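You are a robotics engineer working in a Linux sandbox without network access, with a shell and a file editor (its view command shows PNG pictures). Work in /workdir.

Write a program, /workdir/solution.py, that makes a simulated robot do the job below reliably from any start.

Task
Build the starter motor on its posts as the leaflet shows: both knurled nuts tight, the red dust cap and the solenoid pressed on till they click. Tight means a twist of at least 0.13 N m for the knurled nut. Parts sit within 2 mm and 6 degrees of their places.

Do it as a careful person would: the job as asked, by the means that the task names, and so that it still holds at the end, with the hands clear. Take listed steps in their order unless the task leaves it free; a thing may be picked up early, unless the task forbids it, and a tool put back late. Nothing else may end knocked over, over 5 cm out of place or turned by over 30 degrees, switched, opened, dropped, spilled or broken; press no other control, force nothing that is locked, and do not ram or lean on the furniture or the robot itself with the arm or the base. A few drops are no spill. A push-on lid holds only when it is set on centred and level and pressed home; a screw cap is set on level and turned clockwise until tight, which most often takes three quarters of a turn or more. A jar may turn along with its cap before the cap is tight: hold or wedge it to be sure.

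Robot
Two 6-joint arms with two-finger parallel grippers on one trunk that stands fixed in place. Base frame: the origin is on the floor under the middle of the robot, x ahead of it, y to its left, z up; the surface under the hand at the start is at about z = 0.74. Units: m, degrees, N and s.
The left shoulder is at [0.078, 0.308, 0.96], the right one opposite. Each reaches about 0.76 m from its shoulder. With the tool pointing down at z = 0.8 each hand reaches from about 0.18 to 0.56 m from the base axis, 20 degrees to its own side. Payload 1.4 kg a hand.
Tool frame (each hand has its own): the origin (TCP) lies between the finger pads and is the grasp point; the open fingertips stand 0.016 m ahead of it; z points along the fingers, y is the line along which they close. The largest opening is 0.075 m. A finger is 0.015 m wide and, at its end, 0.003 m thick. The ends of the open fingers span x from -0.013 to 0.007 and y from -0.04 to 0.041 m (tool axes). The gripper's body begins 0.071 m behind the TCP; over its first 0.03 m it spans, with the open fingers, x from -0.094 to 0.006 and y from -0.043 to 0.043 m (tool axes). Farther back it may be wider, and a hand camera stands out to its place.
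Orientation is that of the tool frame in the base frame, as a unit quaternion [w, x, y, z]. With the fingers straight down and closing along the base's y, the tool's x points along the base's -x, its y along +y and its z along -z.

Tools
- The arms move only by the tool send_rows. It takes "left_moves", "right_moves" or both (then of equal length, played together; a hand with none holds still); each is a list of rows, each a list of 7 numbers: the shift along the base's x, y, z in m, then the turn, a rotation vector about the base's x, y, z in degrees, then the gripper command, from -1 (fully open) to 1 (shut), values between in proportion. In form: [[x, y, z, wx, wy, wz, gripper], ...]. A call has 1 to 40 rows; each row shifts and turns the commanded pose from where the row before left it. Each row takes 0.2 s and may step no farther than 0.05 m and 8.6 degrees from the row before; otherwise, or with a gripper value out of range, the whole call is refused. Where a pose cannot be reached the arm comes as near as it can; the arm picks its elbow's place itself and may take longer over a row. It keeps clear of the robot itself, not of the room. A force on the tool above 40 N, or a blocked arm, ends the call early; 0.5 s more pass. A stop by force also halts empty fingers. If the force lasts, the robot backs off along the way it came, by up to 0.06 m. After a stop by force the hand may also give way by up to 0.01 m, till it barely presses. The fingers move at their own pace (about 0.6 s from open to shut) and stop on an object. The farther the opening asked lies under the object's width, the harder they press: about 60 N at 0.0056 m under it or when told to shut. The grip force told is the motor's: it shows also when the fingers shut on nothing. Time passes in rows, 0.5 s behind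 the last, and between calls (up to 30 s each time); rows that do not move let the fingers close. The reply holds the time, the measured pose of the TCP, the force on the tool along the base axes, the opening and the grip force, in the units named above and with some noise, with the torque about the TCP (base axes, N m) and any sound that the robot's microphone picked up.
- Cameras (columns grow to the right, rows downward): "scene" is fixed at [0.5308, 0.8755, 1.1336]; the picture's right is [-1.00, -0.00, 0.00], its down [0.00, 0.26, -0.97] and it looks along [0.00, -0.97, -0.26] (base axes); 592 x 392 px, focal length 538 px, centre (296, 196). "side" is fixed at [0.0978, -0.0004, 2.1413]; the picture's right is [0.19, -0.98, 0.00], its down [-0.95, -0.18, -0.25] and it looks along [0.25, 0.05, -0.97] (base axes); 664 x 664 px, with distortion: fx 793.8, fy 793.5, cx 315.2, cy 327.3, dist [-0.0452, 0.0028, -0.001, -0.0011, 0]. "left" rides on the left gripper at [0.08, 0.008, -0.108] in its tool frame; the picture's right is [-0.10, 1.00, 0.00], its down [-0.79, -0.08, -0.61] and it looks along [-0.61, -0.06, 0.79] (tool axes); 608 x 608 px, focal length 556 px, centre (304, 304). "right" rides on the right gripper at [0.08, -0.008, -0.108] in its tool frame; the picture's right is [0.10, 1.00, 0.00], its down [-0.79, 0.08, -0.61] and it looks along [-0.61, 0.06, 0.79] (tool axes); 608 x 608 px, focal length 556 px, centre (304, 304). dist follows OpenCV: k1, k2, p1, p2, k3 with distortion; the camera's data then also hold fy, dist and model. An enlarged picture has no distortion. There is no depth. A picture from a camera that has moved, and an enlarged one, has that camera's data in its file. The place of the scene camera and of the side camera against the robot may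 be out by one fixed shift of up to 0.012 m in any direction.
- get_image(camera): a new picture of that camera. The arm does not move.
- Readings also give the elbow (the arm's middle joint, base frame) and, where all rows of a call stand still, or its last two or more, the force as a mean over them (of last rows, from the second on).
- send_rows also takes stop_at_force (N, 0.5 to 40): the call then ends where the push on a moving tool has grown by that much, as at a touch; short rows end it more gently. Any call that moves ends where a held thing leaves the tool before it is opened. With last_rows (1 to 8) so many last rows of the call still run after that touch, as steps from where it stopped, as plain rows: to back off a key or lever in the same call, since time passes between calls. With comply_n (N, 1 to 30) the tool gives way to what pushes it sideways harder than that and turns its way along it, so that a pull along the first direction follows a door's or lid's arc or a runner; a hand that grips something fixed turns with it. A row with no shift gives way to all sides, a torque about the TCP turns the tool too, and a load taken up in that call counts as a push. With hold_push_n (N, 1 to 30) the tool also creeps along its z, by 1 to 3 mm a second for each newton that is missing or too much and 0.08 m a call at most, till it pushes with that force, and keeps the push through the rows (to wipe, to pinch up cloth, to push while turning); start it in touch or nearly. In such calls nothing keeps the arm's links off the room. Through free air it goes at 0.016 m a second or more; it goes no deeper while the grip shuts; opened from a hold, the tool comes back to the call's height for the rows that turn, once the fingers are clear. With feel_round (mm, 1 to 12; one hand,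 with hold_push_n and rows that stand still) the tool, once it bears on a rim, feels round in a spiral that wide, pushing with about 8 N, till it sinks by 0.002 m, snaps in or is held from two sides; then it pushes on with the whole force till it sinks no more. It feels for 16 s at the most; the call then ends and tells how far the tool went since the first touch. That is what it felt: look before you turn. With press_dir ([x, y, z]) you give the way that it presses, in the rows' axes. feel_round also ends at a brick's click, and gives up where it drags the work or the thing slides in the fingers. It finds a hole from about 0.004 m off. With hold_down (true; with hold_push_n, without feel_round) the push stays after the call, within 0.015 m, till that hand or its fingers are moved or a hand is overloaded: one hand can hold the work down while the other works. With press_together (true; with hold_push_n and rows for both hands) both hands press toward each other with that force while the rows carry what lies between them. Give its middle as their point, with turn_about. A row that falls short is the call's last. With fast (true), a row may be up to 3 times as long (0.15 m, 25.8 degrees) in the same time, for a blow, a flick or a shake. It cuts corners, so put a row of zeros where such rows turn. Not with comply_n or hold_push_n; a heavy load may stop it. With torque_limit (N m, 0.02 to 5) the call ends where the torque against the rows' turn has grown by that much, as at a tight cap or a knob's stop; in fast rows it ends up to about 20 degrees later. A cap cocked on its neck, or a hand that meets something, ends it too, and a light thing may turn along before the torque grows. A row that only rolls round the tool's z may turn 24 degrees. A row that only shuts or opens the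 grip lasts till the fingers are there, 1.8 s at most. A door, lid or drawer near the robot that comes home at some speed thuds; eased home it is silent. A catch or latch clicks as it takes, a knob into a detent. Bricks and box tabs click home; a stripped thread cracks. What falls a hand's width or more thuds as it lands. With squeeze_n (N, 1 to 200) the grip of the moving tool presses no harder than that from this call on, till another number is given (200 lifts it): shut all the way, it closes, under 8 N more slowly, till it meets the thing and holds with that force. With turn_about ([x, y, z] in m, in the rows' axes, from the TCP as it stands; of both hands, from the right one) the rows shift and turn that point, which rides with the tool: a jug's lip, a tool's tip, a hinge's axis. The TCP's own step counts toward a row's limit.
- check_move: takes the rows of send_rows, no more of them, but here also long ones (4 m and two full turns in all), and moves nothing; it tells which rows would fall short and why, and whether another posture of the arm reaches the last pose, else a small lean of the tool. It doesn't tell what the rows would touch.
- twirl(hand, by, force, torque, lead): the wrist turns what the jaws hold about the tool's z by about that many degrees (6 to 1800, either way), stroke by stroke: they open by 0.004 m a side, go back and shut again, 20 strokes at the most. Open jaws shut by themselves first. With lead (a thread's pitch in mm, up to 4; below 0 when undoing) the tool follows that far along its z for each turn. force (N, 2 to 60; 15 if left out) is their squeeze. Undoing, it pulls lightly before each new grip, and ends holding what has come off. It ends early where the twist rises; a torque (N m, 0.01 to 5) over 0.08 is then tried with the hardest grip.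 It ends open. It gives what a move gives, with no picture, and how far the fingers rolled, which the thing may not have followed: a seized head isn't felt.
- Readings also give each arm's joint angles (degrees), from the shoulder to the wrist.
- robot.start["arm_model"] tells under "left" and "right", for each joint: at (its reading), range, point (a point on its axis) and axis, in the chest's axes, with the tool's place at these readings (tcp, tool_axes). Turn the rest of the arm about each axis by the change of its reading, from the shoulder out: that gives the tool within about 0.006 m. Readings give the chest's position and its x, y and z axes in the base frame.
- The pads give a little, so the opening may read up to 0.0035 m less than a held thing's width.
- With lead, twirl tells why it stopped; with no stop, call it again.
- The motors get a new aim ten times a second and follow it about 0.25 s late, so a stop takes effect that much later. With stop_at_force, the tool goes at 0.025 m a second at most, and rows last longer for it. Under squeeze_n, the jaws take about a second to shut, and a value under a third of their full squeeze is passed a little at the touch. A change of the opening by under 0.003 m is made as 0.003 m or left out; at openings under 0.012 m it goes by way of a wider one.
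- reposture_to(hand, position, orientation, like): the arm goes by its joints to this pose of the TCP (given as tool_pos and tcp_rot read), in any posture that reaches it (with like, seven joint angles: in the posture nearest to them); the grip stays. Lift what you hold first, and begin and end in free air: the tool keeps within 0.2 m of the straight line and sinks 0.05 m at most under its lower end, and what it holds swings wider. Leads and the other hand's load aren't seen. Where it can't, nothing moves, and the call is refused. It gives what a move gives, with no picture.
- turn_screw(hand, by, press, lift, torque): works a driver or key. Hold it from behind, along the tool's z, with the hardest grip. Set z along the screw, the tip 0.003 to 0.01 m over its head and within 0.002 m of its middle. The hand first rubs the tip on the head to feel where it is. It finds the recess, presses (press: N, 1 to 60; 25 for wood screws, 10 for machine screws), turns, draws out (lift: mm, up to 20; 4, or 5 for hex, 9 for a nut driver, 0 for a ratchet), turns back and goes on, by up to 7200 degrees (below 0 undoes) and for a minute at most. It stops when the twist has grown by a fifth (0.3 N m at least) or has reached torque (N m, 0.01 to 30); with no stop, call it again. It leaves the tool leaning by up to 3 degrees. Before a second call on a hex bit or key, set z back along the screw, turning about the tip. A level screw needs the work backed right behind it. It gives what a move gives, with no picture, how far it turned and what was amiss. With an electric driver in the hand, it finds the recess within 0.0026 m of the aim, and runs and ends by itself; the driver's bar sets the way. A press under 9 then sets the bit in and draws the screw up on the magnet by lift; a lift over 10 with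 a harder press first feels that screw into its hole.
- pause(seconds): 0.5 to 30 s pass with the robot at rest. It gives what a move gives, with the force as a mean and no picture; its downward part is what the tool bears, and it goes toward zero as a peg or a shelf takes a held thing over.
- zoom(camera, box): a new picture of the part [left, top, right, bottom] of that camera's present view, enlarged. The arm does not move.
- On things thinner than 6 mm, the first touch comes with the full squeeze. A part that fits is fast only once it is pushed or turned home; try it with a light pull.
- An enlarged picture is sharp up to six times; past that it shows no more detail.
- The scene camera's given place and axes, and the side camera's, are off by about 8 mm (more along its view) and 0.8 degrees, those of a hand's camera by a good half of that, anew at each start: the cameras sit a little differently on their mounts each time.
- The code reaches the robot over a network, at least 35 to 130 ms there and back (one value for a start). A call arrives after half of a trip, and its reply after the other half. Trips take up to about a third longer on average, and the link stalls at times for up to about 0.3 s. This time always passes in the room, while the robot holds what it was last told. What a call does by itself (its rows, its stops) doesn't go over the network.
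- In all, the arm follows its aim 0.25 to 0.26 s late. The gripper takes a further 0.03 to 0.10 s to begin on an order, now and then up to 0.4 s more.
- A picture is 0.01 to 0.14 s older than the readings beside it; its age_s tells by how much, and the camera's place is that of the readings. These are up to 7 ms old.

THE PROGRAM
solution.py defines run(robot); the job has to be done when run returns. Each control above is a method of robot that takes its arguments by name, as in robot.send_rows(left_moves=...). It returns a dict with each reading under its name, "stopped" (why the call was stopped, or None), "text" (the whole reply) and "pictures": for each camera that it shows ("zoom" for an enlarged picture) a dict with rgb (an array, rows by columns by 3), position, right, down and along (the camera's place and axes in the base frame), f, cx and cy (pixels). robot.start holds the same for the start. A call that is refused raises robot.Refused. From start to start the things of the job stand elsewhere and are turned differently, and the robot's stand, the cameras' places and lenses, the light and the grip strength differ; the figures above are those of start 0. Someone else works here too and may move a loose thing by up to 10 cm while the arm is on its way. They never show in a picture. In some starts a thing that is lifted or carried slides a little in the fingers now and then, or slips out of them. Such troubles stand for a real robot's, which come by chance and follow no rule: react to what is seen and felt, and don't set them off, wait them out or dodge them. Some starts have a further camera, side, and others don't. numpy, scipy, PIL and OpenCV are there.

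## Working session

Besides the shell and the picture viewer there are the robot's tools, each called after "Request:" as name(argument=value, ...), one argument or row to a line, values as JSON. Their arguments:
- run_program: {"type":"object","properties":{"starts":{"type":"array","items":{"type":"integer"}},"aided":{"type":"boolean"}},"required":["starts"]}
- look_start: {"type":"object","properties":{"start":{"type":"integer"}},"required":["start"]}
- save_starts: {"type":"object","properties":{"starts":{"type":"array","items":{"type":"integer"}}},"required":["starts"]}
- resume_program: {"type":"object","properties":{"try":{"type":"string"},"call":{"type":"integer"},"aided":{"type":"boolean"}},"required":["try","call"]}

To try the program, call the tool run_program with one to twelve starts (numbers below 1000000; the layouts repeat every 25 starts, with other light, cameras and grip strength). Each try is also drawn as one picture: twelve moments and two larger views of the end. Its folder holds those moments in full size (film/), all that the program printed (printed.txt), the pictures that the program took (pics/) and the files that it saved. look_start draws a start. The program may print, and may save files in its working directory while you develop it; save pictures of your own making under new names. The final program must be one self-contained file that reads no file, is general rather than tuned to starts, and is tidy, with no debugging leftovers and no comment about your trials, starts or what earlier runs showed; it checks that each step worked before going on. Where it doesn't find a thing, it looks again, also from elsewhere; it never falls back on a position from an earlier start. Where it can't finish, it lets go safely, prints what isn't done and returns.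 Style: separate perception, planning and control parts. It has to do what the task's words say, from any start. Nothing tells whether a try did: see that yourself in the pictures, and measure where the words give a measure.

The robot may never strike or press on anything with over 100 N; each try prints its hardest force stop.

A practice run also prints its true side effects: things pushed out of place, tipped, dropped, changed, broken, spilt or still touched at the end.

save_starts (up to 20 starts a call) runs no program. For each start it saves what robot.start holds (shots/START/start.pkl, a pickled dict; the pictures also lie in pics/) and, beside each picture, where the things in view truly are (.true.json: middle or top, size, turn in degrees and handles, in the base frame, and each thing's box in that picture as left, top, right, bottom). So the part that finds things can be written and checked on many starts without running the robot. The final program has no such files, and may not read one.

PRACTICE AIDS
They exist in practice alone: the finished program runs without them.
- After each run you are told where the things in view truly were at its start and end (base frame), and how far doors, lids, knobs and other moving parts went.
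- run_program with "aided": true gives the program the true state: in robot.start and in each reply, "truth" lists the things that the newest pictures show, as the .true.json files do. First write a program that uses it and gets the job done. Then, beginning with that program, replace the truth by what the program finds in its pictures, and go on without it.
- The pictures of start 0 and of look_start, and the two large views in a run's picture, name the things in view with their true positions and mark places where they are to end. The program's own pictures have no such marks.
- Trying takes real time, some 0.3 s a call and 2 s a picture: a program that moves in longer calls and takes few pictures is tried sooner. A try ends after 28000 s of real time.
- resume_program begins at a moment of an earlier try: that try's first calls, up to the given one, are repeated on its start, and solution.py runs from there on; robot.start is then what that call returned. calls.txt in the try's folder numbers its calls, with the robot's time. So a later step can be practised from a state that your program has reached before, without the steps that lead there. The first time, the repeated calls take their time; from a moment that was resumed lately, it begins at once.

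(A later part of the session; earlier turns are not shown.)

```bash
cd /workdir && cat src/c_solids.py src/d_parts.py
```

```text
from a_geometry import *
from scipy.spatial import ConvexHull

SKIN = 0.06 * MM


class Tube:
    """A cylinder along z, in mm. Bevels: outer bottom, outer top, inner bottom, inner top.

    notch is the (heading, half angle) of a sector that shows no edges; rough is how uneven the wall is."""

    def __init__(self, r, z0, z1, paint, bore=0.0, bevels=(), at=(0.0, 0.0), rough=0.0, notch=(0, 0), outline=True):
        self.r, self.z0, self.z1, self.bore = r * MM, z0 * MM, z1 * MM, bore * MM
        self.bevels = [b * MM for b in (tuple(bevels) + (0.0,) * 4)[:4]]
        self.at, self.paint, self.rough, self.outline = np.array(at) * MM, paint, rough * MM, outline
        self.notch = notch

    def placed(self, T):
        """A copy at an upright pose."""
        other = copy.copy(self)
        other.at, other.z0, other.z1 = apply(T, [*self.at, 0])[:2], self.z0 + T[2, 3], self.z1 + T[2, 3]
        other.notch = self.notch[0] + yaw_of(T[:3, 0]), self.notch[1]
        return other

    def profile(self):
        low, high, low_in, high_in = self.bevels
        r, bore, z0, z1 = self.r, self.bore, self.z0, self.z1
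        corners = np.array([(bore + low_in, z0), (r - low, z0), (r, z0 + low), (r, z1 - high), (r - high, z1),
                            (bore + high_in, z1), (bore, z1 - high_in), (bore, z0 + low_in)])
        return corners[np.linalg.norm(corners - np.roll(corners, 1, 0), axis=1) > 1e-9]

    def edges(self):
        corners = self.profile()
        for before, (r, z), after in zip(np.roll(corners, 1, 0), corners, np.roll(corners, -1, 0)):
            if r > 0:
                count = int(np.clip(4 * math.sqrt(r / MM), 7, 22)) * 4
                a = (np.arange(count) + 0.5) * 2 * np.pi / count
                a = a[np.abs(wrap(np.degrees(a) - self.notch[0])) >= self.notch[1]]
                out = np.stack([np.cos(a), np.sin(a), 0 * a], 1)
                faces = [out * d[1] - EZ * d[0] for d in (unit((r, z) - before), unit(after - (r, z)))]
                rough = self.rough if r > (self.r + self.bore) / 2 else 0.0
                yield out * r + [*self.at, z], np.cross(EZ, out), *faces, rough

    def cores(self):
        low, high, low_in, high_in = self.bevels
        hole = self.bore + SKIN if self.bore else 0.0
        ends, inner = max(low, high), max(low_in, high_in)
        yield (*self.at, self.r - SKIN, hole, self.z0 + max(low, low_in) + SKIN, self.z1 - max(high, high_in) - SKIN)
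        if ends or inner:
            yield (*self.at, self.r - ends - SKIN, hole + inner, self.z0 + SKIN, self.z1 - SKIN)

    def surface(self):
        corners = self.profile()
        for a, b in zip(corners, np.roll(corners, -1, 0)):
            for r, z in np.linspace(a, b, int(np.linalg.norm(b - a) / (4 * MM)) + 1, endpoint=False):
                if r > 0 and np.linalg.norm(b - a) > 1.5 * MM:
                    t = np.linspace(0, 2 * np.pi, int(r / (0.65 * MM)) + 4, endpoint=False)
                    yield np.stack([r * np.cos(t), r * np.sin(t), z + 0 * t], 1) + [*self.at, 0]


class Block:
    """A convex solid between two matching outlines, in mm."""

    def __init__(self, bottom, top, paint, outline=True):
        self.bottom, self.top = np.array(bottom, float) * MM, np.array(top, float) * MM
        self.paint, self.outline = paint, outline
        self.planes = np.unique(ConvexHull(np.vstack([self.bottom, self.top])).equations.round(7), axis=0)

    def placed(self, T):
        return Block(apply(T, self.bottom) / MM, apply(T, self.top) / MM, self.paint, self.outline)

    def lines(self):
        yield from zip(self.bottom, np.roll(self.bottom, -1, 0))
        yield from zip(self.top, np.roll(self.top, -1, 0))
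        yield from zip(self.bottom, self.top)

    def edges(self):
        for a, b in self.lines():
            length = np.linalg.norm(b - a)
            count = int(np.clip(length / (1.6 * MM), 1, 10 + length / (8 * MM)))
            points = a + np.outer((np.arange(count) + 0.5) / count, b - a)
            faces = self.planes[np.argsort(-(self.planes[:, :3] @ (a + b) / 2 + self.planes[:, 3]))[:2], :3]
            yield points, *(np.tile(v, (count, 1)) for v in (unit(b - a), *faces)), 0.0

    def surface(self):
        for a, b in self.lines():
            yield np.linspace(a, b, int(np.linalg.norm(b - a) / (5 * MM)) + 2)
        if len(self.top) == 4:
            a, b, c, d = self.top
            rows, columns = (int(np.linalg.norm(v) / (8 * MM)) + 2 for v in (d - a, b - a))
            yield np.linspace(np.linspace(a, d, rows), np.linspace(b, c, rows), columns)[1:-1, 1:-1].reshape(-1, 3)


def prism(outline, z0, z1, paint, **options):
    return Block([(x, y, z0) for x, y in outline], [(x, y, z1) for x, y in outline], paint, **options)


def box(x0, x1, y0, y1, z0, z1, paint, yaw=0.0, **options):
    corners = np.array([(x0, y0), (x1, y0), (x1, y1), (x0, y1)]) @ turn(EZ, yaw)[:2, :2].T
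    return prism(corners, z0, z1, paint, **options)


class Shape:
    """A rigid body of tubes and blocks, less a slot: its edges as a camera sees them, ray hits, distances."""

    def __init__(self, solids, slot=None):
        self.solids, self.slot = solids, slot and Shape([slot])
        tubes = [s for s in solids if isinstance(s, Tube)]
        blocks = [s for s in solids if isinstance(s, Block)]
        self.walls = [s for s in tubes if s.outline]
        self.cores = np.array([c for s in tubes for c in s.cores()]).reshape(-1, 6)
        most = max([len(s.planes) for s in blocks], default=1)
        self.planes = np.array([np.resize(s.planes, (most, 4)) for s in blocks]).reshape(-1, most, 4)
        self.paints = [s.paint for s in tubes for _ in s.cores()] + [s.paint for s in blocks]
        self.skin = np.vstack([p for s in solids for p in s.surface()])
        self.middle = (self.skin.min(0) + self.skin.max(0)) / 2
        self.radius = np.linalg.norm(self.skin - self.middle, axis=1).max() + MM
        self.girth = np.hypot(self.skin[:, 0], self.skin[:, 1]).max()
        self.ends = self.skin[:, 2].min(), self.skin[:, 2].max()
        self._edges = self._clusters = None

    def clusters(self):
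        """The outer surface in patches: their middles, radii and points."""
        if self._clusters is None:
            outer = self.skin[np.abs(self.distance(self.skin)) < 0.5 * MM]
            cells = np.unique(np.floor(outer / max(self.radius / 5, 12 * MM)), axis=0, return_inverse=True)[1].ravel()
            members = [outer[cells == k] for k in range(cells.max() + 1)]
            centres = np.array([m.mean(0) for m in members])
            radii = np.array([np.linalg.norm(m - c, axis=1).max() for m, c in zip(members, centres)])
            self._clusters = centres, radii, members
        return self._clusters

    def hull_distance(self, points):
        """Distance from the cylinder about z that just holds the shape."""
        z = points[..., 2]
        across, along = np.hypot(points[..., 0], points[..., 1]) - self.girth, np.maximum(self.ends[0] - z, z - self.ends[1])
        return np.hypot(np.maximum(across, 0), np.maximum(along, 0)) + np.minimum(np.maximum(across, along), 0)

    def edges(self):
        """Rows of point, tangent, the normals of the two faces, and roughness."""
        if self._edges is None:
            rows = np.vstack([np.c_[p, t, m, n, np.full(len(p), rough)]
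                              for s in self.solids if s.outline for p, t, m, n, rough in s.edges()])
            free = [self.distance(rows[:, :3] + 0.25 * MM * rows[:, a:a + 3]
                                  - 0.1 * MM * rows[:, b:b + 3]) > SKIN for a, b in ((6, 9), (9, 6))]
            beyond = [self.distance(rows[:, :3] + 0.4 * MM * rows[:, a:a + 3]
                                    - 0.2 * MM * rows[:, b:b + 3]) < 0 for a, b in ((6, 9), (9, 6))]
            flush = [self.distance(rows[:, :3] + 0.4 * MM * rows[:, a:a + 3]
                                   + 0.2 * MM * rows[:, b:b + 3]) > 0.1 * MM for a, b in ((6, 9), (9, 6))]
            seam = (beyond[0] & flush[0]) | (beyond[1] & flush[1])
            self._edges = rows[(free[0] | free[1]) & ~seam & (self.distance(rows[:, :3]) < 0.5 * MM)]
        return self._edges

    def limbs(self, eye):
        for s in self.walls:
            offset = eye[:2] - s.at
            far = math.hypot(*offset)
            if far > s.r * 1.05:
                z0, z1 = s.z0 + s.bevels[0], s.z1 - s.bevels[1]
                count = int(np.clip((z1 - z0) / (1.5 * MM), 1, 10 + (z1 - z0) / (6 * MM)))
                rows = np.zeros((2, count, 5))
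                for k, side in enumerate((-1, 1)):
                    a = math.atan2(offset[1], offset[0]) + side * math.acos(s.r / far)
                    rows[k, :, :2] = s.at + s.r * np.array([math.cos(a), math.sin(a)])
                rows[:, :, 2] = z0 + (np.arange(count) + 0.5) / count * (z1 - z0)
                rows[:, :, 3] = s.rough / 2
                yield rows.reshape(-1, 5)

    def outline(self, eye, most=600):
        """Edge points that are in view from eye: points, tangents, roughness, and whether each is a contour."""
        rows = self.edges()
        ray = eye - rows[:, :3]
        facing = [(ray * rows[:, k:k + 3]).sum(1) > 0 for k in (6, 9)]
        keep = facing[0] | facing[1]
        limbs = np.vstack([np.zeros((0, 5)), *self.limbs(eye)])
        points = np.vstack([rows[keep, :3], limbs[:, :3]])
        tangents = np.vstack([rows[keep, 3:6], np.tile(EZ, (len(limbs), 1))])
        rough = np.r_[rows[keep, 12], limbs[:, 3]]
        contour = np.r_[(facing[0] ^ facing[1])[keep], np.ones(len(limbs), bool)]
        pick = np.arange(len(points))
        if len(pick) > 2 * most:
            pick = np.linspace(0, len(pick) - 1, 2 * most).astype(int)
        pick = pick[np.isinf(self.cast(eye, points[pick])[0])]
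        return points[pick], tangents[pick], rough[pick], contour[pick]

    def cast(self, eye, points):
        """Where (0 to 1, or inf) the rays from eye to the points first enter the shape, and which solid they hit."""
        ray = points - eye
        ray = np.where(np.abs(ray) < 1e-9, 1e-9, ray)
        entries = []
        if len(self.cores):
            cx, cy, r, bore, z0, z1 = self.cores.T
            ox, oy = eye[0] - cx, eye[1] - cy
            a = (ray[:, 0] ** 2 + ray[:, 1] ** 2)[:, None]
            mid = -(ray[:, :1] * ox + ray[:, 1:2] * oy) / a
            miss = ox * ox + oy * oy - a * mid * mid
            outer, inner = (np.sqrt(np.maximum(v * v - miss, 0) / a) for v in (r, bore))
            ta, tb = (z0 - eye[2]) / ray[:, 2:], (z1 - eye[2]) / ray[:, 2:]
            enter = np.maximum(np.maximum(np.minimum(ta, tb), mid - outer), 0)
            leave = np.minimum(np.minimum(np.maximum(ta, tb), mid + outer), 1)
            enter = np.where(np.abs(enter - mid) < inner, mid + inner, enter)
            entries.append(np.where(enter < leave, enter, np.inf))
        if len(self.planes):
            rate = np.einsum("nk,bpk->nbp", ray, self.planes[..., :3]) + 1e-15
            t = -(self.planes[..., :3] @ eye + self.planes[..., 3] + SKIN) / rate
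            enter = np.maximum(np.where(rate < 0, t, 0).max(2), 0)
            leave = np.minimum(np.where(rate > 0, t, 1).min(2), 1)
            entries.append(np.where(enter < leave, enter, np.inf))
        entries = np.hstack(entries)
        if self.slot:
            rows, solids = np.nonzero(np.isfinite(entries))
            cut_away = self.slot.distance(eye + ray[rows] * entries[rows, solids, None]) < 0
            entries[rows[cut_away], solids[cut_away]] = np.inf
        return entries.min(1), entries.argmin(1)

    def distance(self, points):
        """Signed distance of the points from the surface, never too large."""
        nearest = np.full(len(points), np.inf)
        if len(self.cores):
            cx, cy, r, bore, z0, z1 = self.cores.T
            rho = np.hypot(points[:, :1] - cx, points[:, 1:2] - cy)
            across = np.maximum(rho - r, np.where(bore > 0, bore - rho, -1))
            along = np.maximum(z0 - points[:, 2:], points[:, 2:] - z1)
            outside = np.hypot(np.maximum(across, 0), np.maximum(along, 0))
            nearest = (outside + np.minimum(np.maximum(across, along), 0)).min(1) - SKIN
        if len(self.planes):
            heights = points @ self.planes[..., :3].reshape(-1, 3).T + self.planes[..., 3].ravel()
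            nearest = np.minimum(nearest, heights.reshape(len(points), *self.planes.shape[:2]).max(2).min(1))
        return np.maximum(nearest, -self.slot.distance(points)) if self.slot else nearest


def hidden(eye, points, bodies):
    """Which points lie behind any of the bodies, each a (shape, pose)."""
    mask = np.zeros(len(points), bool)
    ray = points - eye
    length = np.linalg.norm(ray, axis=1)
    for shape, T in bodies:
        middle = apply(T, shape.middle) - eye
        along = np.clip(ray @ middle / length ** 2, 0, 1)
        near = ~mask & (np.linalg.norm(ray * along[:, None] - middle, axis=1) < shape.radius)
        if near.any():
            back = inv(T)
            mask[near] = np.isfinite(shape.cast(apply(back, eye), apply(back, points[near]))[0])
    return mask
from c_solids import *
from collections import namedtuple

BOARD_THICKNESS = 12 * MM
BOARD_HALF = np.array([0.15, 0.275])
STUD, SEAT, PIN_CIRCLE = 38.0, -58.0, 13.7
FULL_OPENING = 75 * MM
FINGER_SECTIONS = np.array([(16, 5.4, -5.45, 2.7), (5.5, 5.6, -14.9, 4.35), (-14.5, 7.4, -28.9, 6.55),
                            (-36, 7.4, -51.4, 15.6), (-51.5, 7.4, -77.4, 22), (-71, 7.4, -96, 25)])


def finger_shape(side):
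    """A finger in the tool frame, its pad at y = 0. Each section gives z, front x, back x and thickness."""
    outlines = [[(front, 0, z), (front, side * thick, z), (back, side * thick, z), (back, 0, z)]
                for z, front, back, thick in FINGER_SECTIONS]
    return Shape([Block(a, b, "black") for a, b in zip(outlines, outlines[1:])])


FINGERS = {side: finger_shape(side) for side in (-1, 1)}
GRIPPER_BODY = Shape([box(-95, 7, -46, 46, -91, -67, "black"), box(-93, -73, -16, 16, -112, -91, "black"),
                      Tube(29, -195, -91, "black", at=(-44, 0))])
CAMERA_BODY = Shape([box(-20, 76, -12, 12, -131, -119, "black"),
                     Block(*([(x, y, z) for x, z in ((89, -105), (104, -120), (85, -139), (70, -124))]
                             for y in (-22, 22)), "black")])


def gripper_bodies(tool, width):
    return [(FINGERS[side], tool @ pose(p=EY * side * width / 2)) for side in (-1, 1)] + [(GRIPPER_BODY, tool)]


def housing_shape():
    """The housing on its posts. Its frame is the bench frame: z up from the board along the motor's axis."""
    slot, seat_slot, seat = (-90, 27), (90, 45), (0, SEAT)
    solids = [Tube(32, 53, 63, "steel", 26.25, (0.4, 0.5, 0, 1.2), notch=slot),
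              Tube(32, 43, 53, "steel", 19.75, (0.5, 0.4), notch=slot),
              Tube(26.25, 43, 54, "steel", 18.55, (0, 0, 0, 1.2), notch=slot),
              Tube(22.4, 7.6, 43, "steel", 18.55, (1,)), Tube(18.55, 7.6, 11, "steel", 5.5),
              Tube(23, 54, 63, "steel", 11.35, (0.4, 0.4, 0, 1.2), at=seat, notch=seat_slot),
              Tube(23, 43, 54, "steel", 5.6, (0.5, 0.4), at=seat, notch=seat_slot),
              Tube(9.9, 0, 43, "black", at=(0, -64))]
    for k in (-1, 1):
        post = (k * 53, 0)
        solids += [Tube(2.9, 54, 170, "steel", bevels=(0, 1), at=(k * STUD, 0)), Tube(9.9, 0, 43, "black", at=post),
                   Tube(10.95, 43, 54, "steel", 5.4, (0.4, 0.4), at=post),
                   Tube(5, 43, 56, "steel", bevels=(0, 1), at=post),
                   box(k * 30, k * 46, -9.05, 9.05, 43, 54, "steel"), box(k * 6.6, k * 15.5, -41, -28, 43, 62.7, "steel")]
    return Shape(solids, slot=SLOT)


SLOT = box(-6.55, 6.55, -56, -16, 45, 63.5, "steel")
HOUSING = housing_shape()

# A place to grip: its width and extent along the part's axis (mm), where its middle lies in the tool's x and y
# (mm), and the turns about the part's axis at which it exists (None: all round).
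Hold = namedtuple("Hold", "width z0 z1 at turns", defaults=((0, 0), None))


class Kind:
    """A kind of part. period is the turn after which it looks the same (0: any); flips: the same upside down."""

    def __init__(self, name, solids, holds, grams, period=0, flips=False, squeeze=40, stands=True, lying_tilt=90):
        self.name, self.shape, self.holds = name, Shape(solids), holds
        self.grams, self.period, self.flips, self.squeeze = grams, period, flips, squeeze
        self.stands, self.lying_tilt = stands, lying_tilt
        self.height = self.shape.skin[:, 2].max()


def fork_solids():
    solids = [box(-12, 31.5, -4, 4, 0, 4.3, "white"), box(-0.25, 7.3, -6.1, 6.1, 4.3, 16, "white"),
              prism([(-11.8, 8.2), (-11.8, -8.2), (-15.7, -3.65), (-15.7, 3.65)], 0, 4.3, "white")]
    for k in (-1, 1):
        solids += [prism([(-31.5, k * 15.1), (-19.5, k * 15.1), (-22.7, k * 11.6), (-31.5, k * 11.6)], 0, 4.3, "white"),
                   prism([(-19.5, k * 15.1), (-11.8, k * 8.2), (-15.7, k * 3.65), (-22.7, k * 11.6)], 0, 4.3, "white")]
    return solids


def walls(width, z0, z1, radius):
    return [Hold(width, z0, z1, (0, k * radius)) for k in (-1, 1)]


QUARTERS, THIRDS = (0, 90, 180, 270), (0, 120, 240)
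PINION = Kind("pinion drive", [Tube(13, 0, 14, "dark", 5.3, rough=1.2), Tube(18, 14, 34, "brass", 5.3, (0.4, 0.4)),
                               Tube(11, 34, 42, "dark", 5.25, (0, 0.3, 0, 1.5))],
              [Hold(22, 34, 42), Hold(36, 14, 34)], 180)
FORK = Kind("shift fork", fork_solids(),
            [Hold(7.55, 4.3, 16, (0, -3.5), (90,)), Hold(7.55, 4.3, 16, (0, 3.5), (270,)),
             Hold(12.2, 4.3, 16, (3.5, 0), (0,)), Hold(12.2, 4.3, 16, (-3.5, 0), (180,))], 5, period=360,
            lying_tilt=0)
RING = Kind("ring gear", [Tube(26, 0, 3.2, "blue", 5.3, (1.2, 0, 0, 1.5)), Tube(26, 3.2, 20, "blue", 22.2, (0, 0.4, 0, 1)),
                          Tube(22.2, 3.2, 16, "blue", 21.4, rough=0.5)], [Hold(52, 1.5, 20), *walls(3.8, 5, 20, 24.1)], 55)
CARRIER = Kind("planet carrier", [Tube(5, 0, 56, "steel", bevels=(1,)), Tube(18.7, 56, 59, "steel", bevels=(0.3, 0.3))]
               + [Tube(2.2, 59, 67, "steel", bevels=(0, 0.6), at=heading(a)[:2] * PIN_CIRCLE) for a in THIRDS],
               [Hold(37.4, 56, 59), Hold(10, 1, 56)], 50, period=120, stands=False, lying_tilt=76)
PLANET = Kind("planet gear", [Tube(7.9, 0, 8, "dark", 2.5, rough=0.6)], [Hold(16, 0, 8)], 10, flips=True, squeeze=25)
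COVER = Kind("gear cover plate", [Tube(22, 0, 3, "brass", 5.5, (1,)), Tube(26, 3, 5, "brass", 5.5, (0.3, 0.3)),
                                  Tube(10, 5, 13, "brass", 5.5, (0, 0.3, 0, 1.5))], [Hold(20, 5, 13)], 40,
             lying_tilt=0)
ARMATURE = Kind("armature", [Tube(5.3, 0, 9, "dark", rough=0.5), Tube(5, 9, 24.5, "steel"),
                             Tube(18.7, 24.5, 32, "copper", rough=0.5), Tube(21.2, 32, 64, "dark", rough=0.4),
                             Tube(18.7, 64, 71, "copper", rough=0.5), Tube(12.3, 71, 87, "copper", rough=0.3),
                             Tube(4, 87, 102, "steel", bevels=(0, 1.2))],
                [Hold(24.6, 71, 87), Hold(42.4, 32, 64), Hold(8, 87, 101)], 200, stands=False)
FRAME = Kind("field frame", [Tube(30, 0, 80, "black", 26.36, (0.4, 0.4, 1.2, 1.2)),
                             Tube(26.36, 14, 66, "black", 22.2, (0, 0, 1.2, 1.2))],
             [Hold(60, 0, 80), *walls(3.64, 66, 80, 28.2)], 200, squeeze=60)
BRUSH_PLATE = Kind("brush plate", [Tube(26, 0, 3, "brown", 13.2, (1,)), Tube(30, 3, 5.3, "brown", 13.2, (0.3, 0.3))]
                   + [box(14.6, 23.6, -5, 5, 5.3, 14, "brass", yaw=a) for a in QUARTERS]
                   + [box(12.8, 14.6, -3.7, 3.7, 7.5, 13, "black", yaw=a) for a in QUARTERS],
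                   [Hold(47.2, 5.3, 14, turns=QUARTERS), Hold(60, 3, 5.3)], 30, period=90, lying_tilt=0)
BRACKET = Kind("end bracket", [Tube(30, 0, 10, "steel", 26.5, (0.4, 0.3)), Tube(30, 10, 14, "steel", 4.26, (0.3, 0.4)),
                               Tube(10, 14, 24, "steel", 4.26, (0, 0.4))]
               + [Tube(8, 9.5, 14, "steel", 3.4, (0.3, 0.3), at=(k * STUD, 0), notch=(90 + 90 * k, 40)) for k in (-1, 1)]
               + [box(k * 28, k * 33, -6.5, 6.5, 9.5, 14, "steel") for k in (-1, 1)],
               [Hold(20, 14, 24), Hold(60, 0, 14)], 60, period=180, lying_tilt=0)
CAP = Kind("dust cap", [Tube(13, 0, 9.5, "red", 10, (0.3, 0.2)), Tube(13, 9.5, 12, "red", 0, (0.2, 1))],
           [Hold(26, 0, 11)], 5, squeeze=20)
NUT = Kind("knurled nut", [Tube(9, 0, 12, "brass", 3.3, rough=0.3)], [Hold(18, 0, 12)], 15, flips=True, squeeze=25)
PLUNGER = Kind("solenoid plunger", [Tube(11, 0, 34, "steel", bevels=(0.5, 1.3)), Tube(4, 34, 45, "steel", bevels=(0, 1.2))],
               [Hold(22, 0, 33), Hold(8, 34, 44)], 60)
SPRING = Kind("return spring", [Tube(6.3, 0, 22, "dark", 5, rough=0.3)], [Hold(12.6, 0, 22)], 5, flips=True, squeeze=15)
SOLENOID = Kind("solenoid", [Tube(21, 0, 48, "brass", 11.3, (0.4, 0.4, 2)), Tube(20, 48, 62, "black", 0, (0, 1.8))]
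                + [Tube(5, 62, 65, "copper", at=(k * 10, 0), rough=0.3) for k in (-1, 1)]
                + [Tube(3.3, 65, 73, "copper", at=(k * 10, 0)) for k in (-1, 1)], [Hold(42, 0, 48)], 150, squeeze=60)
HOLDERS = [Kind("holder", [Tube(13.7, 0, height, "white", 5.5, (0, 0.5, 0, 0.8))], [], 0, lying_tilt=0)
           for height in (41.5, 21.5)]
KINDS = (PINION, FORK, RING, CARRIER, PLANET, COVER, ARMATURE, FRAME, BRUSH_PLATE, BRACKET, CAP, NUT, PLUNGER, SPRING,
         SOLENOID)

# A tight spot on a part's way down: the height of its foot there, the height on the part that meets the spot, the
# play (all mm), and whether the spot belongs to the step's base rather than to the housing.
Gate = namedtuple("Gate", "height lead play on_base", defaults=(False,))
# A step of the leaflet. seat: x, y, z (mm) and turn of the part in the bench frame. slide: how far above its seat
# the part is guided well enough to be let go. base: an earlier part, with play of its own, that this one goes onto.
Step = namedtuple("Step", "kind seat gates slide base", defaults=(None,))
STEPS = [Step(PINION, (0, 0, 11, 0), [Gate(40, 14, 1.7)], 22),
         Step(FORK, (0, -27.3, 46, -90), [Gate(58.7, 4, 0.9)], 8),
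         Step(RING, (0, 0, 54, 0), [Gate(63, 0, 2.0)], 4),
         Step(CARRIER, (0, 0, 3, 0), [Gate(57.2, 0, 2.2)], 36),
         *[Step(PLANET, (*heading(a)[:2] * PIN_CIRCLE, 62, 0), [Gate(74, 0, 1.3, True), Gate(70, 0, 0.9, True)], 10, CARRIER)
           for a in THIRDS],
         Step(COVER, (0, 0, 71, 0), [Gate(74, 0, 1.8)], 0),
         Step(ARMATURE, (0, 0, 62, 0), [Gate(84, 0, 1.6)], 0),
         Step(FRAME, (0, 0, 63, 0), [Gate(170, 0, 4), Gate(112, 14, 2.2, True), Gate(76, 0, 1.5)], 4, ARMATURE),
         Step(BRUSH_PLATE, (0, 0, 140, 45), [Gate(149, 0, 1.0, True)], 0, ARMATURE),
         Step(BRACKET, (0, 0, 145, 0), [Gate(160.5, 9.5, 1.3)], 4),
         Step(CAP, (0, 0, 159, 0), [Gate(169, 0, 1.0)], 0),
         *[Step(NUT, (k * STUD, 0, 159, 0), [Gate(170, 0, 1.2)], 0) for k in (1, -1)],
         Step(PLUNGER, (0, SEAT, 54, 0), [Gate(63, 0, 1.7)], 3),
         Step(SPRING, (0, SEAT, 88, 0), [Gate(99, 0, 1.9, True)], 4, PLUNGER),
         Step(SOLENOID, (0, SEAT, 63, 0), [Gate(110, 0, 4, True), Gate(88, 0, 2.5, True)], 0, PLUNGER)]


def seat_pose(step):
    return pose(turn(EZ, step.seat[3]), np.array(step.seat[:3]) * MM)
```

```bash
cd /workdir && cat src/a_geometry.py src/b_kinematics.py src/g_world.py
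```

```text
import copy
import functools
import itertools
import math

import cv2
import numpy as np
from scipy.spatial.transform import Rotation

MM = 1e-3
EX, EY, EZ = np.eye(3)


def unit(v):
    v = np.asarray(v, float)
    return v / max(np.linalg.norm(v), 1e-12)


def cross(a, b):
    return np.array([a[1] * b[2] - a[2] * b[1], a[2] * b[0] - a[0] * b[2], a[0] * b[1] - a[1] * b[0]])


def rot(vector):
    """Rotation matrix of a rotation vector in radians."""
    return cv2.Rodrigues(np.asarray(vector, float))[0]


def turn(axis, degrees):
    return rot(unit(axis) * math.radians(degrees))


def rotvec(R):
    return Rotation.from_matrix(R).as_rotvec()


def pose(R=None, p=(0, 0, 0)):
    T = np.eye(4)
    if R is not None:
        T[:3, :3] = R
    T[:3, 3] = p
    return T


def inv(T):
    return pose(T[:3, :3].T, -T[:3, :3].T @ T[:3, 3])


def apply(T, points):
    return np.asarray(points) @ T[:3, :3].T + T[:3, 3]


def shifted(T, by):
    return pose(T[:3, :3], T[:3, 3] + by)


def turned_about(T, R, point):
    return pose(R @ T[:3, :3], point + R @ (T[:3, 3] - point))


def angle_between(a, b):
    return math.degrees(math.atan2(np.linalg.norm(cross(a, b)), np.dot(a, b)))


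def aligning(a, b):
    """The smallest rotation that takes direction a to direction b."""
    axis = cross(a, b)
    if np.linalg.norm(axis) < 1e-9:
        axis = cross(a, EX if abs(unit(a)[0]) < 0.9 else EY)
    return turn(axis, angle_between(a, b))


def frame_from(z, x):
    z = unit(z)
    y = unit(cross(z, x))
    return np.column_stack([cross(y, z), y, z])


def gap(A, B):
    """Distance (m) and angle (degrees) between two poses."""
    return np.linalg.norm(A[:3, 3] - B[:3, 3]), math.degrees(np.linalg.norm(rotvec(A[:3, :3] @ B[:3, :3].T)))


def blend(A, B, s):
    R = rot(s * rotvec(B[:3, :3] @ A[:3, :3].T)) @ A[:3, :3]
    return pose(R, A[:3, 3] + s * (B[:3, 3] - A[:3, 3]))


def heading(degrees):
    return np.array([math.cos(math.radians(degrees)), math.sin(math.radians(degrees)), 0.0])


def yaw_of(v):
    return math.degrees(math.atan2(v[1], v[0]))


def wrap(degrees, period=360.0):
    return (degrees + period / 2) % period - period / 2


def upright(T, point):
    """The pose stood straight up about one of its own points."""
    return turned_about(T, aligning(T[:3, 2], EZ), apply(T, point))
from a_geometry import *

HANDS = ("left", "right")
SIDE = {"left": 1.0, "right": -1.0}
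SHOULDER = np.array([0.06, 0.3, 0.96])
SHOULDER_OUT, UPPER_ARM, FOREARM, FOREARM_BEND, WRIST_LINK = 0.02, 0.264, 0.25224, 13.76, 0.074
WRIST_IN_TOOL = np.array([-0.044, 0.0, -0.1663])
JOINT_LOW = np.array([-148.0, -88.0, 2.0, -88.0, 2.0, -118.0])
JOINT_HIGH = np.array([173.0, 118.0, 175.0, 88.0, 178.0, 118.0])


def arm_chain(hand, q):
    """Tool pose, and a point on the axis and the axis of each of the six joints."""
    side = SIDE[hand]
    out = heading(-side * q[0])
    normal = cross(EZ, out)

    def leaning(degrees):
        return out * math.sin(math.radians(degrees)) + EZ * math.cos(math.radians(degrees))

    base = SHOULDER * [1, side, 1]
    shoulder = base + SHOULDER_OUT * out
    elbow = shoulder + UPPER_ARM * leaning(q[1])
    wrist = elbow + FOREARM * leaning(q[1] + q[2] - FOREARM_BEND)
    link = leaning(q[1] + q[2] + q[3])
    hinge = wrist + WRIST_LINK * link
    hinge_axis = side * cross(link, normal)
    R = turn(hinge_axis, q[4] - 90) @ np.column_stack([cross(normal, link), normal, link])
    roll_axis = -side * R[:, 2]
    R = turn(roll_axis, q[5]) @ R
    points = np.array([base, shoulder, elbow, wrist, hinge, hinge])
    axes = np.array([-side * EZ, normal, normal, normal, hinge_axis, roll_axis])
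    return pose(R, hinge - R @ WRIST_IN_TOOL), points, axes


def solve_joints(hand, poses):
    """Joint angles for tool poses (n, 4, 4), and by how many degrees each stays inside the joints' ranges."""
    poses = np.asarray(poses).reshape(-1, 4, 4)
    side = SIDE[hand]
    x, z = poses[:, :3, 0], poses[:, :3, 2]
    hinge = poses[:, :3, 3] + poses[:, :3, :3] @ WRIST_IN_TOOL - SHOULDER * [1, side, 1]
    yaw = np.arctan2(hinge[:, 1], hinge[:, 0])
    c, s, zero = np.cos(yaw), np.sin(yaw), np.zeros(len(yaw))
    out, normal = np.stack([c, s, zero], 1), np.stack([-s, c, zero], 1)
    pitch = np.arctan2((z * out).sum(1), z[:, 2]) % (2 * np.pi)
    swing = np.arcsin(np.clip((z * normal).sum(1), -1, 1))
    x0 = out * np.cos(pitch)[:, None] - EZ * np.sin(pitch)[:, None]
    roll = np.arctan2((np.cross(x0, x) * z).sum(1), (x0 * x).sum(1))
    r = np.hypot(hinge[:, 0], hinge[:, 1]) - SHOULDER_OUT - WRIST_LINK * np.sin(pitch)
    h = hinge[:, 2] - WRIST_LINK * np.cos(pitch)
    reach = np.hypot(r, h)
    bend = np.arccos(np.clip((reach ** 2 - UPPER_ARM ** 2 - FOREARM ** 2) / (2 * UPPER_ARM * FOREARM), -1, 1))
    lift = np.arctan2(r, h) - np.arctan2(FOREARM * np.sin(bend), UPPER_ARM + FOREARM * np.cos(bend))
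    q = np.degrees(np.stack([-side * yaw, lift, bend, pitch - lift - bend, side * swing, -side * roll], 1))
    q += [0, 0, FOREARM_BEND, -FOREARM_BEND, 90, 0]
    margin = np.minimum(q - JOINT_LOW, JOINT_HIGH - q).min(1)
    return q, np.minimum(margin, (UPPER_ARM + FOREARM - reach) / MM)


def jacobian(hand, q, point):
    """Shift of a point that rides with the tool, and the tool's turn (radians), for a degree of each joint."""
    _, points, axes = arm_chain(hand, q)
    return np.vstack([np.cross(axes, point - points).T, axes.T]) * math.pi / 180


def tool_reading(reply, hand):
    w, x, y, z = reply[hand + "_tcp_rot"]
    return pose(Rotation.from_quat([x, y, z, w]).as_matrix(), reply[hand + "_tool_pos"])


def joint_reading(reply, hand):
    """The joint angles of a reply, refined with its reading of the tool's pose."""
    q, read = np.delete(np.array(reply[hand + "_joint angles"], float), 2), tool_reading(reply, hand)
    tool = arm_chain(hand, q)[0]
    weights = np.repeat([1 / (0.1 * MM), 1 / 1e-3], 3)
    miss = np.r_[read[:3, 3] - tool[:3, 3], rotvec(read[:3, :3] @ tool[:3, :3].T)] * weights
    rates = jacobian(hand, q, tool[:3, 3]) * weights[:, None]
    return q + np.linalg.solve(rates.T @ rates + np.eye(6) / 0.04 ** 2, rates.T @ miss)
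from b_kinematics import *
from d_parts import *

ROOMY = 14 * MM
LOOSELY_SEATED = (PINION, FORK, CARRIER, PLANET, ARMATURE, PLUNGER, SPRING)
MOUNT = Shape([box(20, 130, -420, 420, 780, 838, "black")]
              + [Tube(65, 838, 1010, "black", at=(60, k * 300)) for k in (-1, 1)])


class Thing:
    """A part, where it was last seen."""

    def __init__(self, kind, T, score=1.0):
        self.kind, self.T, self.score = kind, T, score

    @property
    def body(self):
        return self.kind.shape, self.T

    @property
    def middle(self):
        return apply(self.T, self.kind.shape.middle)


class World:
    """What is known of the work place, in the base frame."""

    def __init__(self, bench):
        self.bench, self.board = bench, bench[:2, 3].copy()
        self.loose, self.built, self.fixtures = [], [], []
        self._shape = 0, HOUSING

    @property
    def board_top(self):
        return self.bench[2, 3]

    def on_board(self, points, beyond=0.0):
        return (np.abs((points[..., :2] - self.board) @ self.bench[:2, :2]) < BOARD_HALF + beyond).all(-1)

    def ground(self, points, beyond=0.0):
        return self.board_top - BOARD_THICKNESS * ~self.on_board(points, beyond)

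    def motor(self, without=None):
        return [(HOUSING, self.bench)] + [(thing.kind.shape, self.bench @ thing.T) for thing in self.built if thing is not without]

    def built_part(self, kind):
        return next(thing for thing in self.built if thing.kind is kind)

    def drift(self, step, height):
        """How far the base of a step has taken the step's axis sideways, at a height (mm)."""
        if step.base is None:
            return np.zeros(3)
        ideal = seat_pose(next(s for s in STEPS if s.kind is step.base))
        point = np.r_[step.seat[:2], height] * MM
        return self.bench[:3, :3] @ (apply(self.built_part(step.base).T @ inv(ideal), point) - point) * [1, 1, 0]

    def seat(self, step):
        return shifted(self.bench @ seat_pose(step), self.drift(step, step.seat[2]) * step.gates[-1].on_base)

    def motor_shape(self):
        """The housing and what is built on it, less the parts that sit loosely, as one shape in the bench frame."""
        firm = [thing for thing in self.built if thing.kind not in LOOSELY_SEATED]
        if self._shape[0] != len(firm):
            solids = [solid.placed(upright(thing.T, thing.kind.shape.middle)) for thing in firm for solid in thing.kind.shape.solids]
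            self._shape = len(firm), Shape(HOUSING.solids + solids, slot=SLOT)
        return self._shape[1]

    def bodies(self, without=None):
        return self.motor() + [thing.body for thing in self.loose if thing is not without] + self.fixtures


def box_distance(*sides):
    outside = np.sqrt(sum(np.maximum(side, 0) ** 2 for side in sides))
    return outside + np.minimum(functools.reduce(np.maximum, sides), 0)


def gripper_distance(points, shut, opened):
    """Distance of points (tool frame) from the gripper, with all that its fingers sweep between two openings."""
    x, y, z = points[..., 0] / MM, np.abs(points[..., 1]) / MM, points[..., 2] / MM
    front, back, thick = (np.interp(z, FINGER_SECTIONS[::-1, 0], FINGER_SECTIONS[::-1, k]) for k in (1, 2, 3))
    finger = box_distance(np.maximum(x - front, 0.75 * (back - x)),
                          np.maximum(shut / MM / 2 - y, y - opened / MM / 2 - thick), np.abs(z + 27.5) - 43.5)
    body = box_distance(np.abs(x + 44) - 51, y - 46, np.abs(z + 82.5) - 17.5)
    motor = box_distance(np.hypot(x + 44, y) - 31, np.abs(z + 150) - 55)
    camera = np.minimum(box_distance(np.hypot(x - 87, z + 122) - 17, y - 22),
                        box_distance(np.abs(x - 30) - 50, y - 12, np.abs(z + 125) - 7))
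    sway = 0.028 * np.clip(5 - z, 0, 150)
    return (np.minimum(np.minimum(finger, body), np.minimum(motor, camera)) - sway) * MM


def finger_rims():
    """Points along the edges of the end of a finger, its pad at y = 0."""
    z = np.array([16, 13.5, 11, 8, 5.5, 1, -4, -9, -14.5, -25, -36, -51.5, -71])
    front, back, thick = (np.interp(z, FINGER_SECTIONS[::-1, 0], FINGER_SECTIONS[::-1, k]) for k in (1, 2, 3))
    return np.vstack([np.c_[x, y, z] for x in (front, back) for y in (0 * z, thick)] + [[0, 0, 16], [0, 2.7, 16]]) * MM


FINGER_RIMS = finger_rims()
BODY_CORNERS = np.array([(x, k * y, z) for k in (-1, 0, 1) for x, y, z in (
    (7, 46, -65), (-95, 46, -65), (-95, 46, -100), (89, 22, -105), (104, 22, -120), (85, 22, -139), (-44, 31, -200),
    (-75, 0, -200), (-13, 0, -200))]) * MM


def gripper_points(widths):
    """Corners and edges of the gripper at several openings, (n, m, 3)."""
    finger = FINGER_RIMS + np.multiply.outer(widths / 2, EY)[:, None]
    return np.concatenate([finger, finger * [1, -1, 1], np.broadcast_to(BODY_CORNERS, (len(widths), *BODY_CORNERS.shape))], 1)


def transformed(poses, points):
    return points @ poses[:, :3, :3].transpose(0, 2, 1) + poses[:, None, :3, 3]


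def localized(poses, points):
    return (points - poses[:, None, :3, 3]) @ poses[:, :3, :3]


def ground_clearance(world, tools, opened):
    points = transformed(tools, gripper_points(np.broadcast_to(opened, len(tools))))
    return (points[..., 2] - world.ground(points, 4 * MM)).min(1)


def clearance(tools, shut, opened, bodies, load=None, enough=ROOMY):
    """For each tool pose the least distance from the bodies, up to enough. load: shape and pose of what is held."""
    shut, opened = (np.broadcast_to(w, len(tools)) for w in (shut, opened))
    least = np.full(len(tools), enough)

    def distance(local, rows):
        d = gripper_distance(local, shut[rows, None], opened[rows, None])
        if load is not None:
            d = np.minimum(d, load[0].hull_distance(apply(inv(load[1]), local)))
        return d

    for shape, T in bodies:
        rows = np.flatnonzero(least > -MM)
        centres, radii, members = shape.clusters()
        near = distance(localized(tools[rows], apply(T, centres)), rows) < radii + least[rows, None]
        rows = rows[near.any(1)]
        if len(rows):
            points = apply(T, np.vstack([members[k] for k in np.flatnonzero(near.any(0))]))
            least[rows] = np.minimum(least[rows], distance(localized(tools[rows], points), rows).min(1))
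            rows = rows[np.abs(least[rows] - 1.5 * MM) < 2.5 * MM]
        if len(rows):
            rims = transformed(inv(T) @ tools[rows], gripper_points(opened[rows]))
            least[rows] = np.minimum(least[rows], shape.distance(rims.reshape(-1, 3)).reshape(len(rows), -1).min(1))
    return least


def arm_balls(hand, q):
    """Centres and radii of balls that cover an arm."""
    tool, joints, _ = arm_chain(hand, q)
    links = np.vstack([np.linspace(joints[1], joints[2], 4), np.linspace(joints[2], joints[3], 5)[1:], joints[4]])
    hand_balls = np.array([(-44, 0, -125, 45), (-70, 22, -80, 40), (-70, -22, -80, 40), (-15, 28, -72, 40),
                           (-15, -28, -72, 40), (30, 0, -125, 25), (87, 0, -122, 30), (-12, 26, -20, 32),
                           (-12, -26, -20, 32), (0, 0, 10, 40)]) * MM
    return np.vstack([links, apply(tool, hand_balls[:, :3])]), np.r_[np.full(len(links), 0.055), hand_balls[:, 3]]


def ball_gap(a, b):
    return (np.linalg.norm(a[0][:, None] - b[0], axis=2) - a[1][:, None] - b[1]).min()
```

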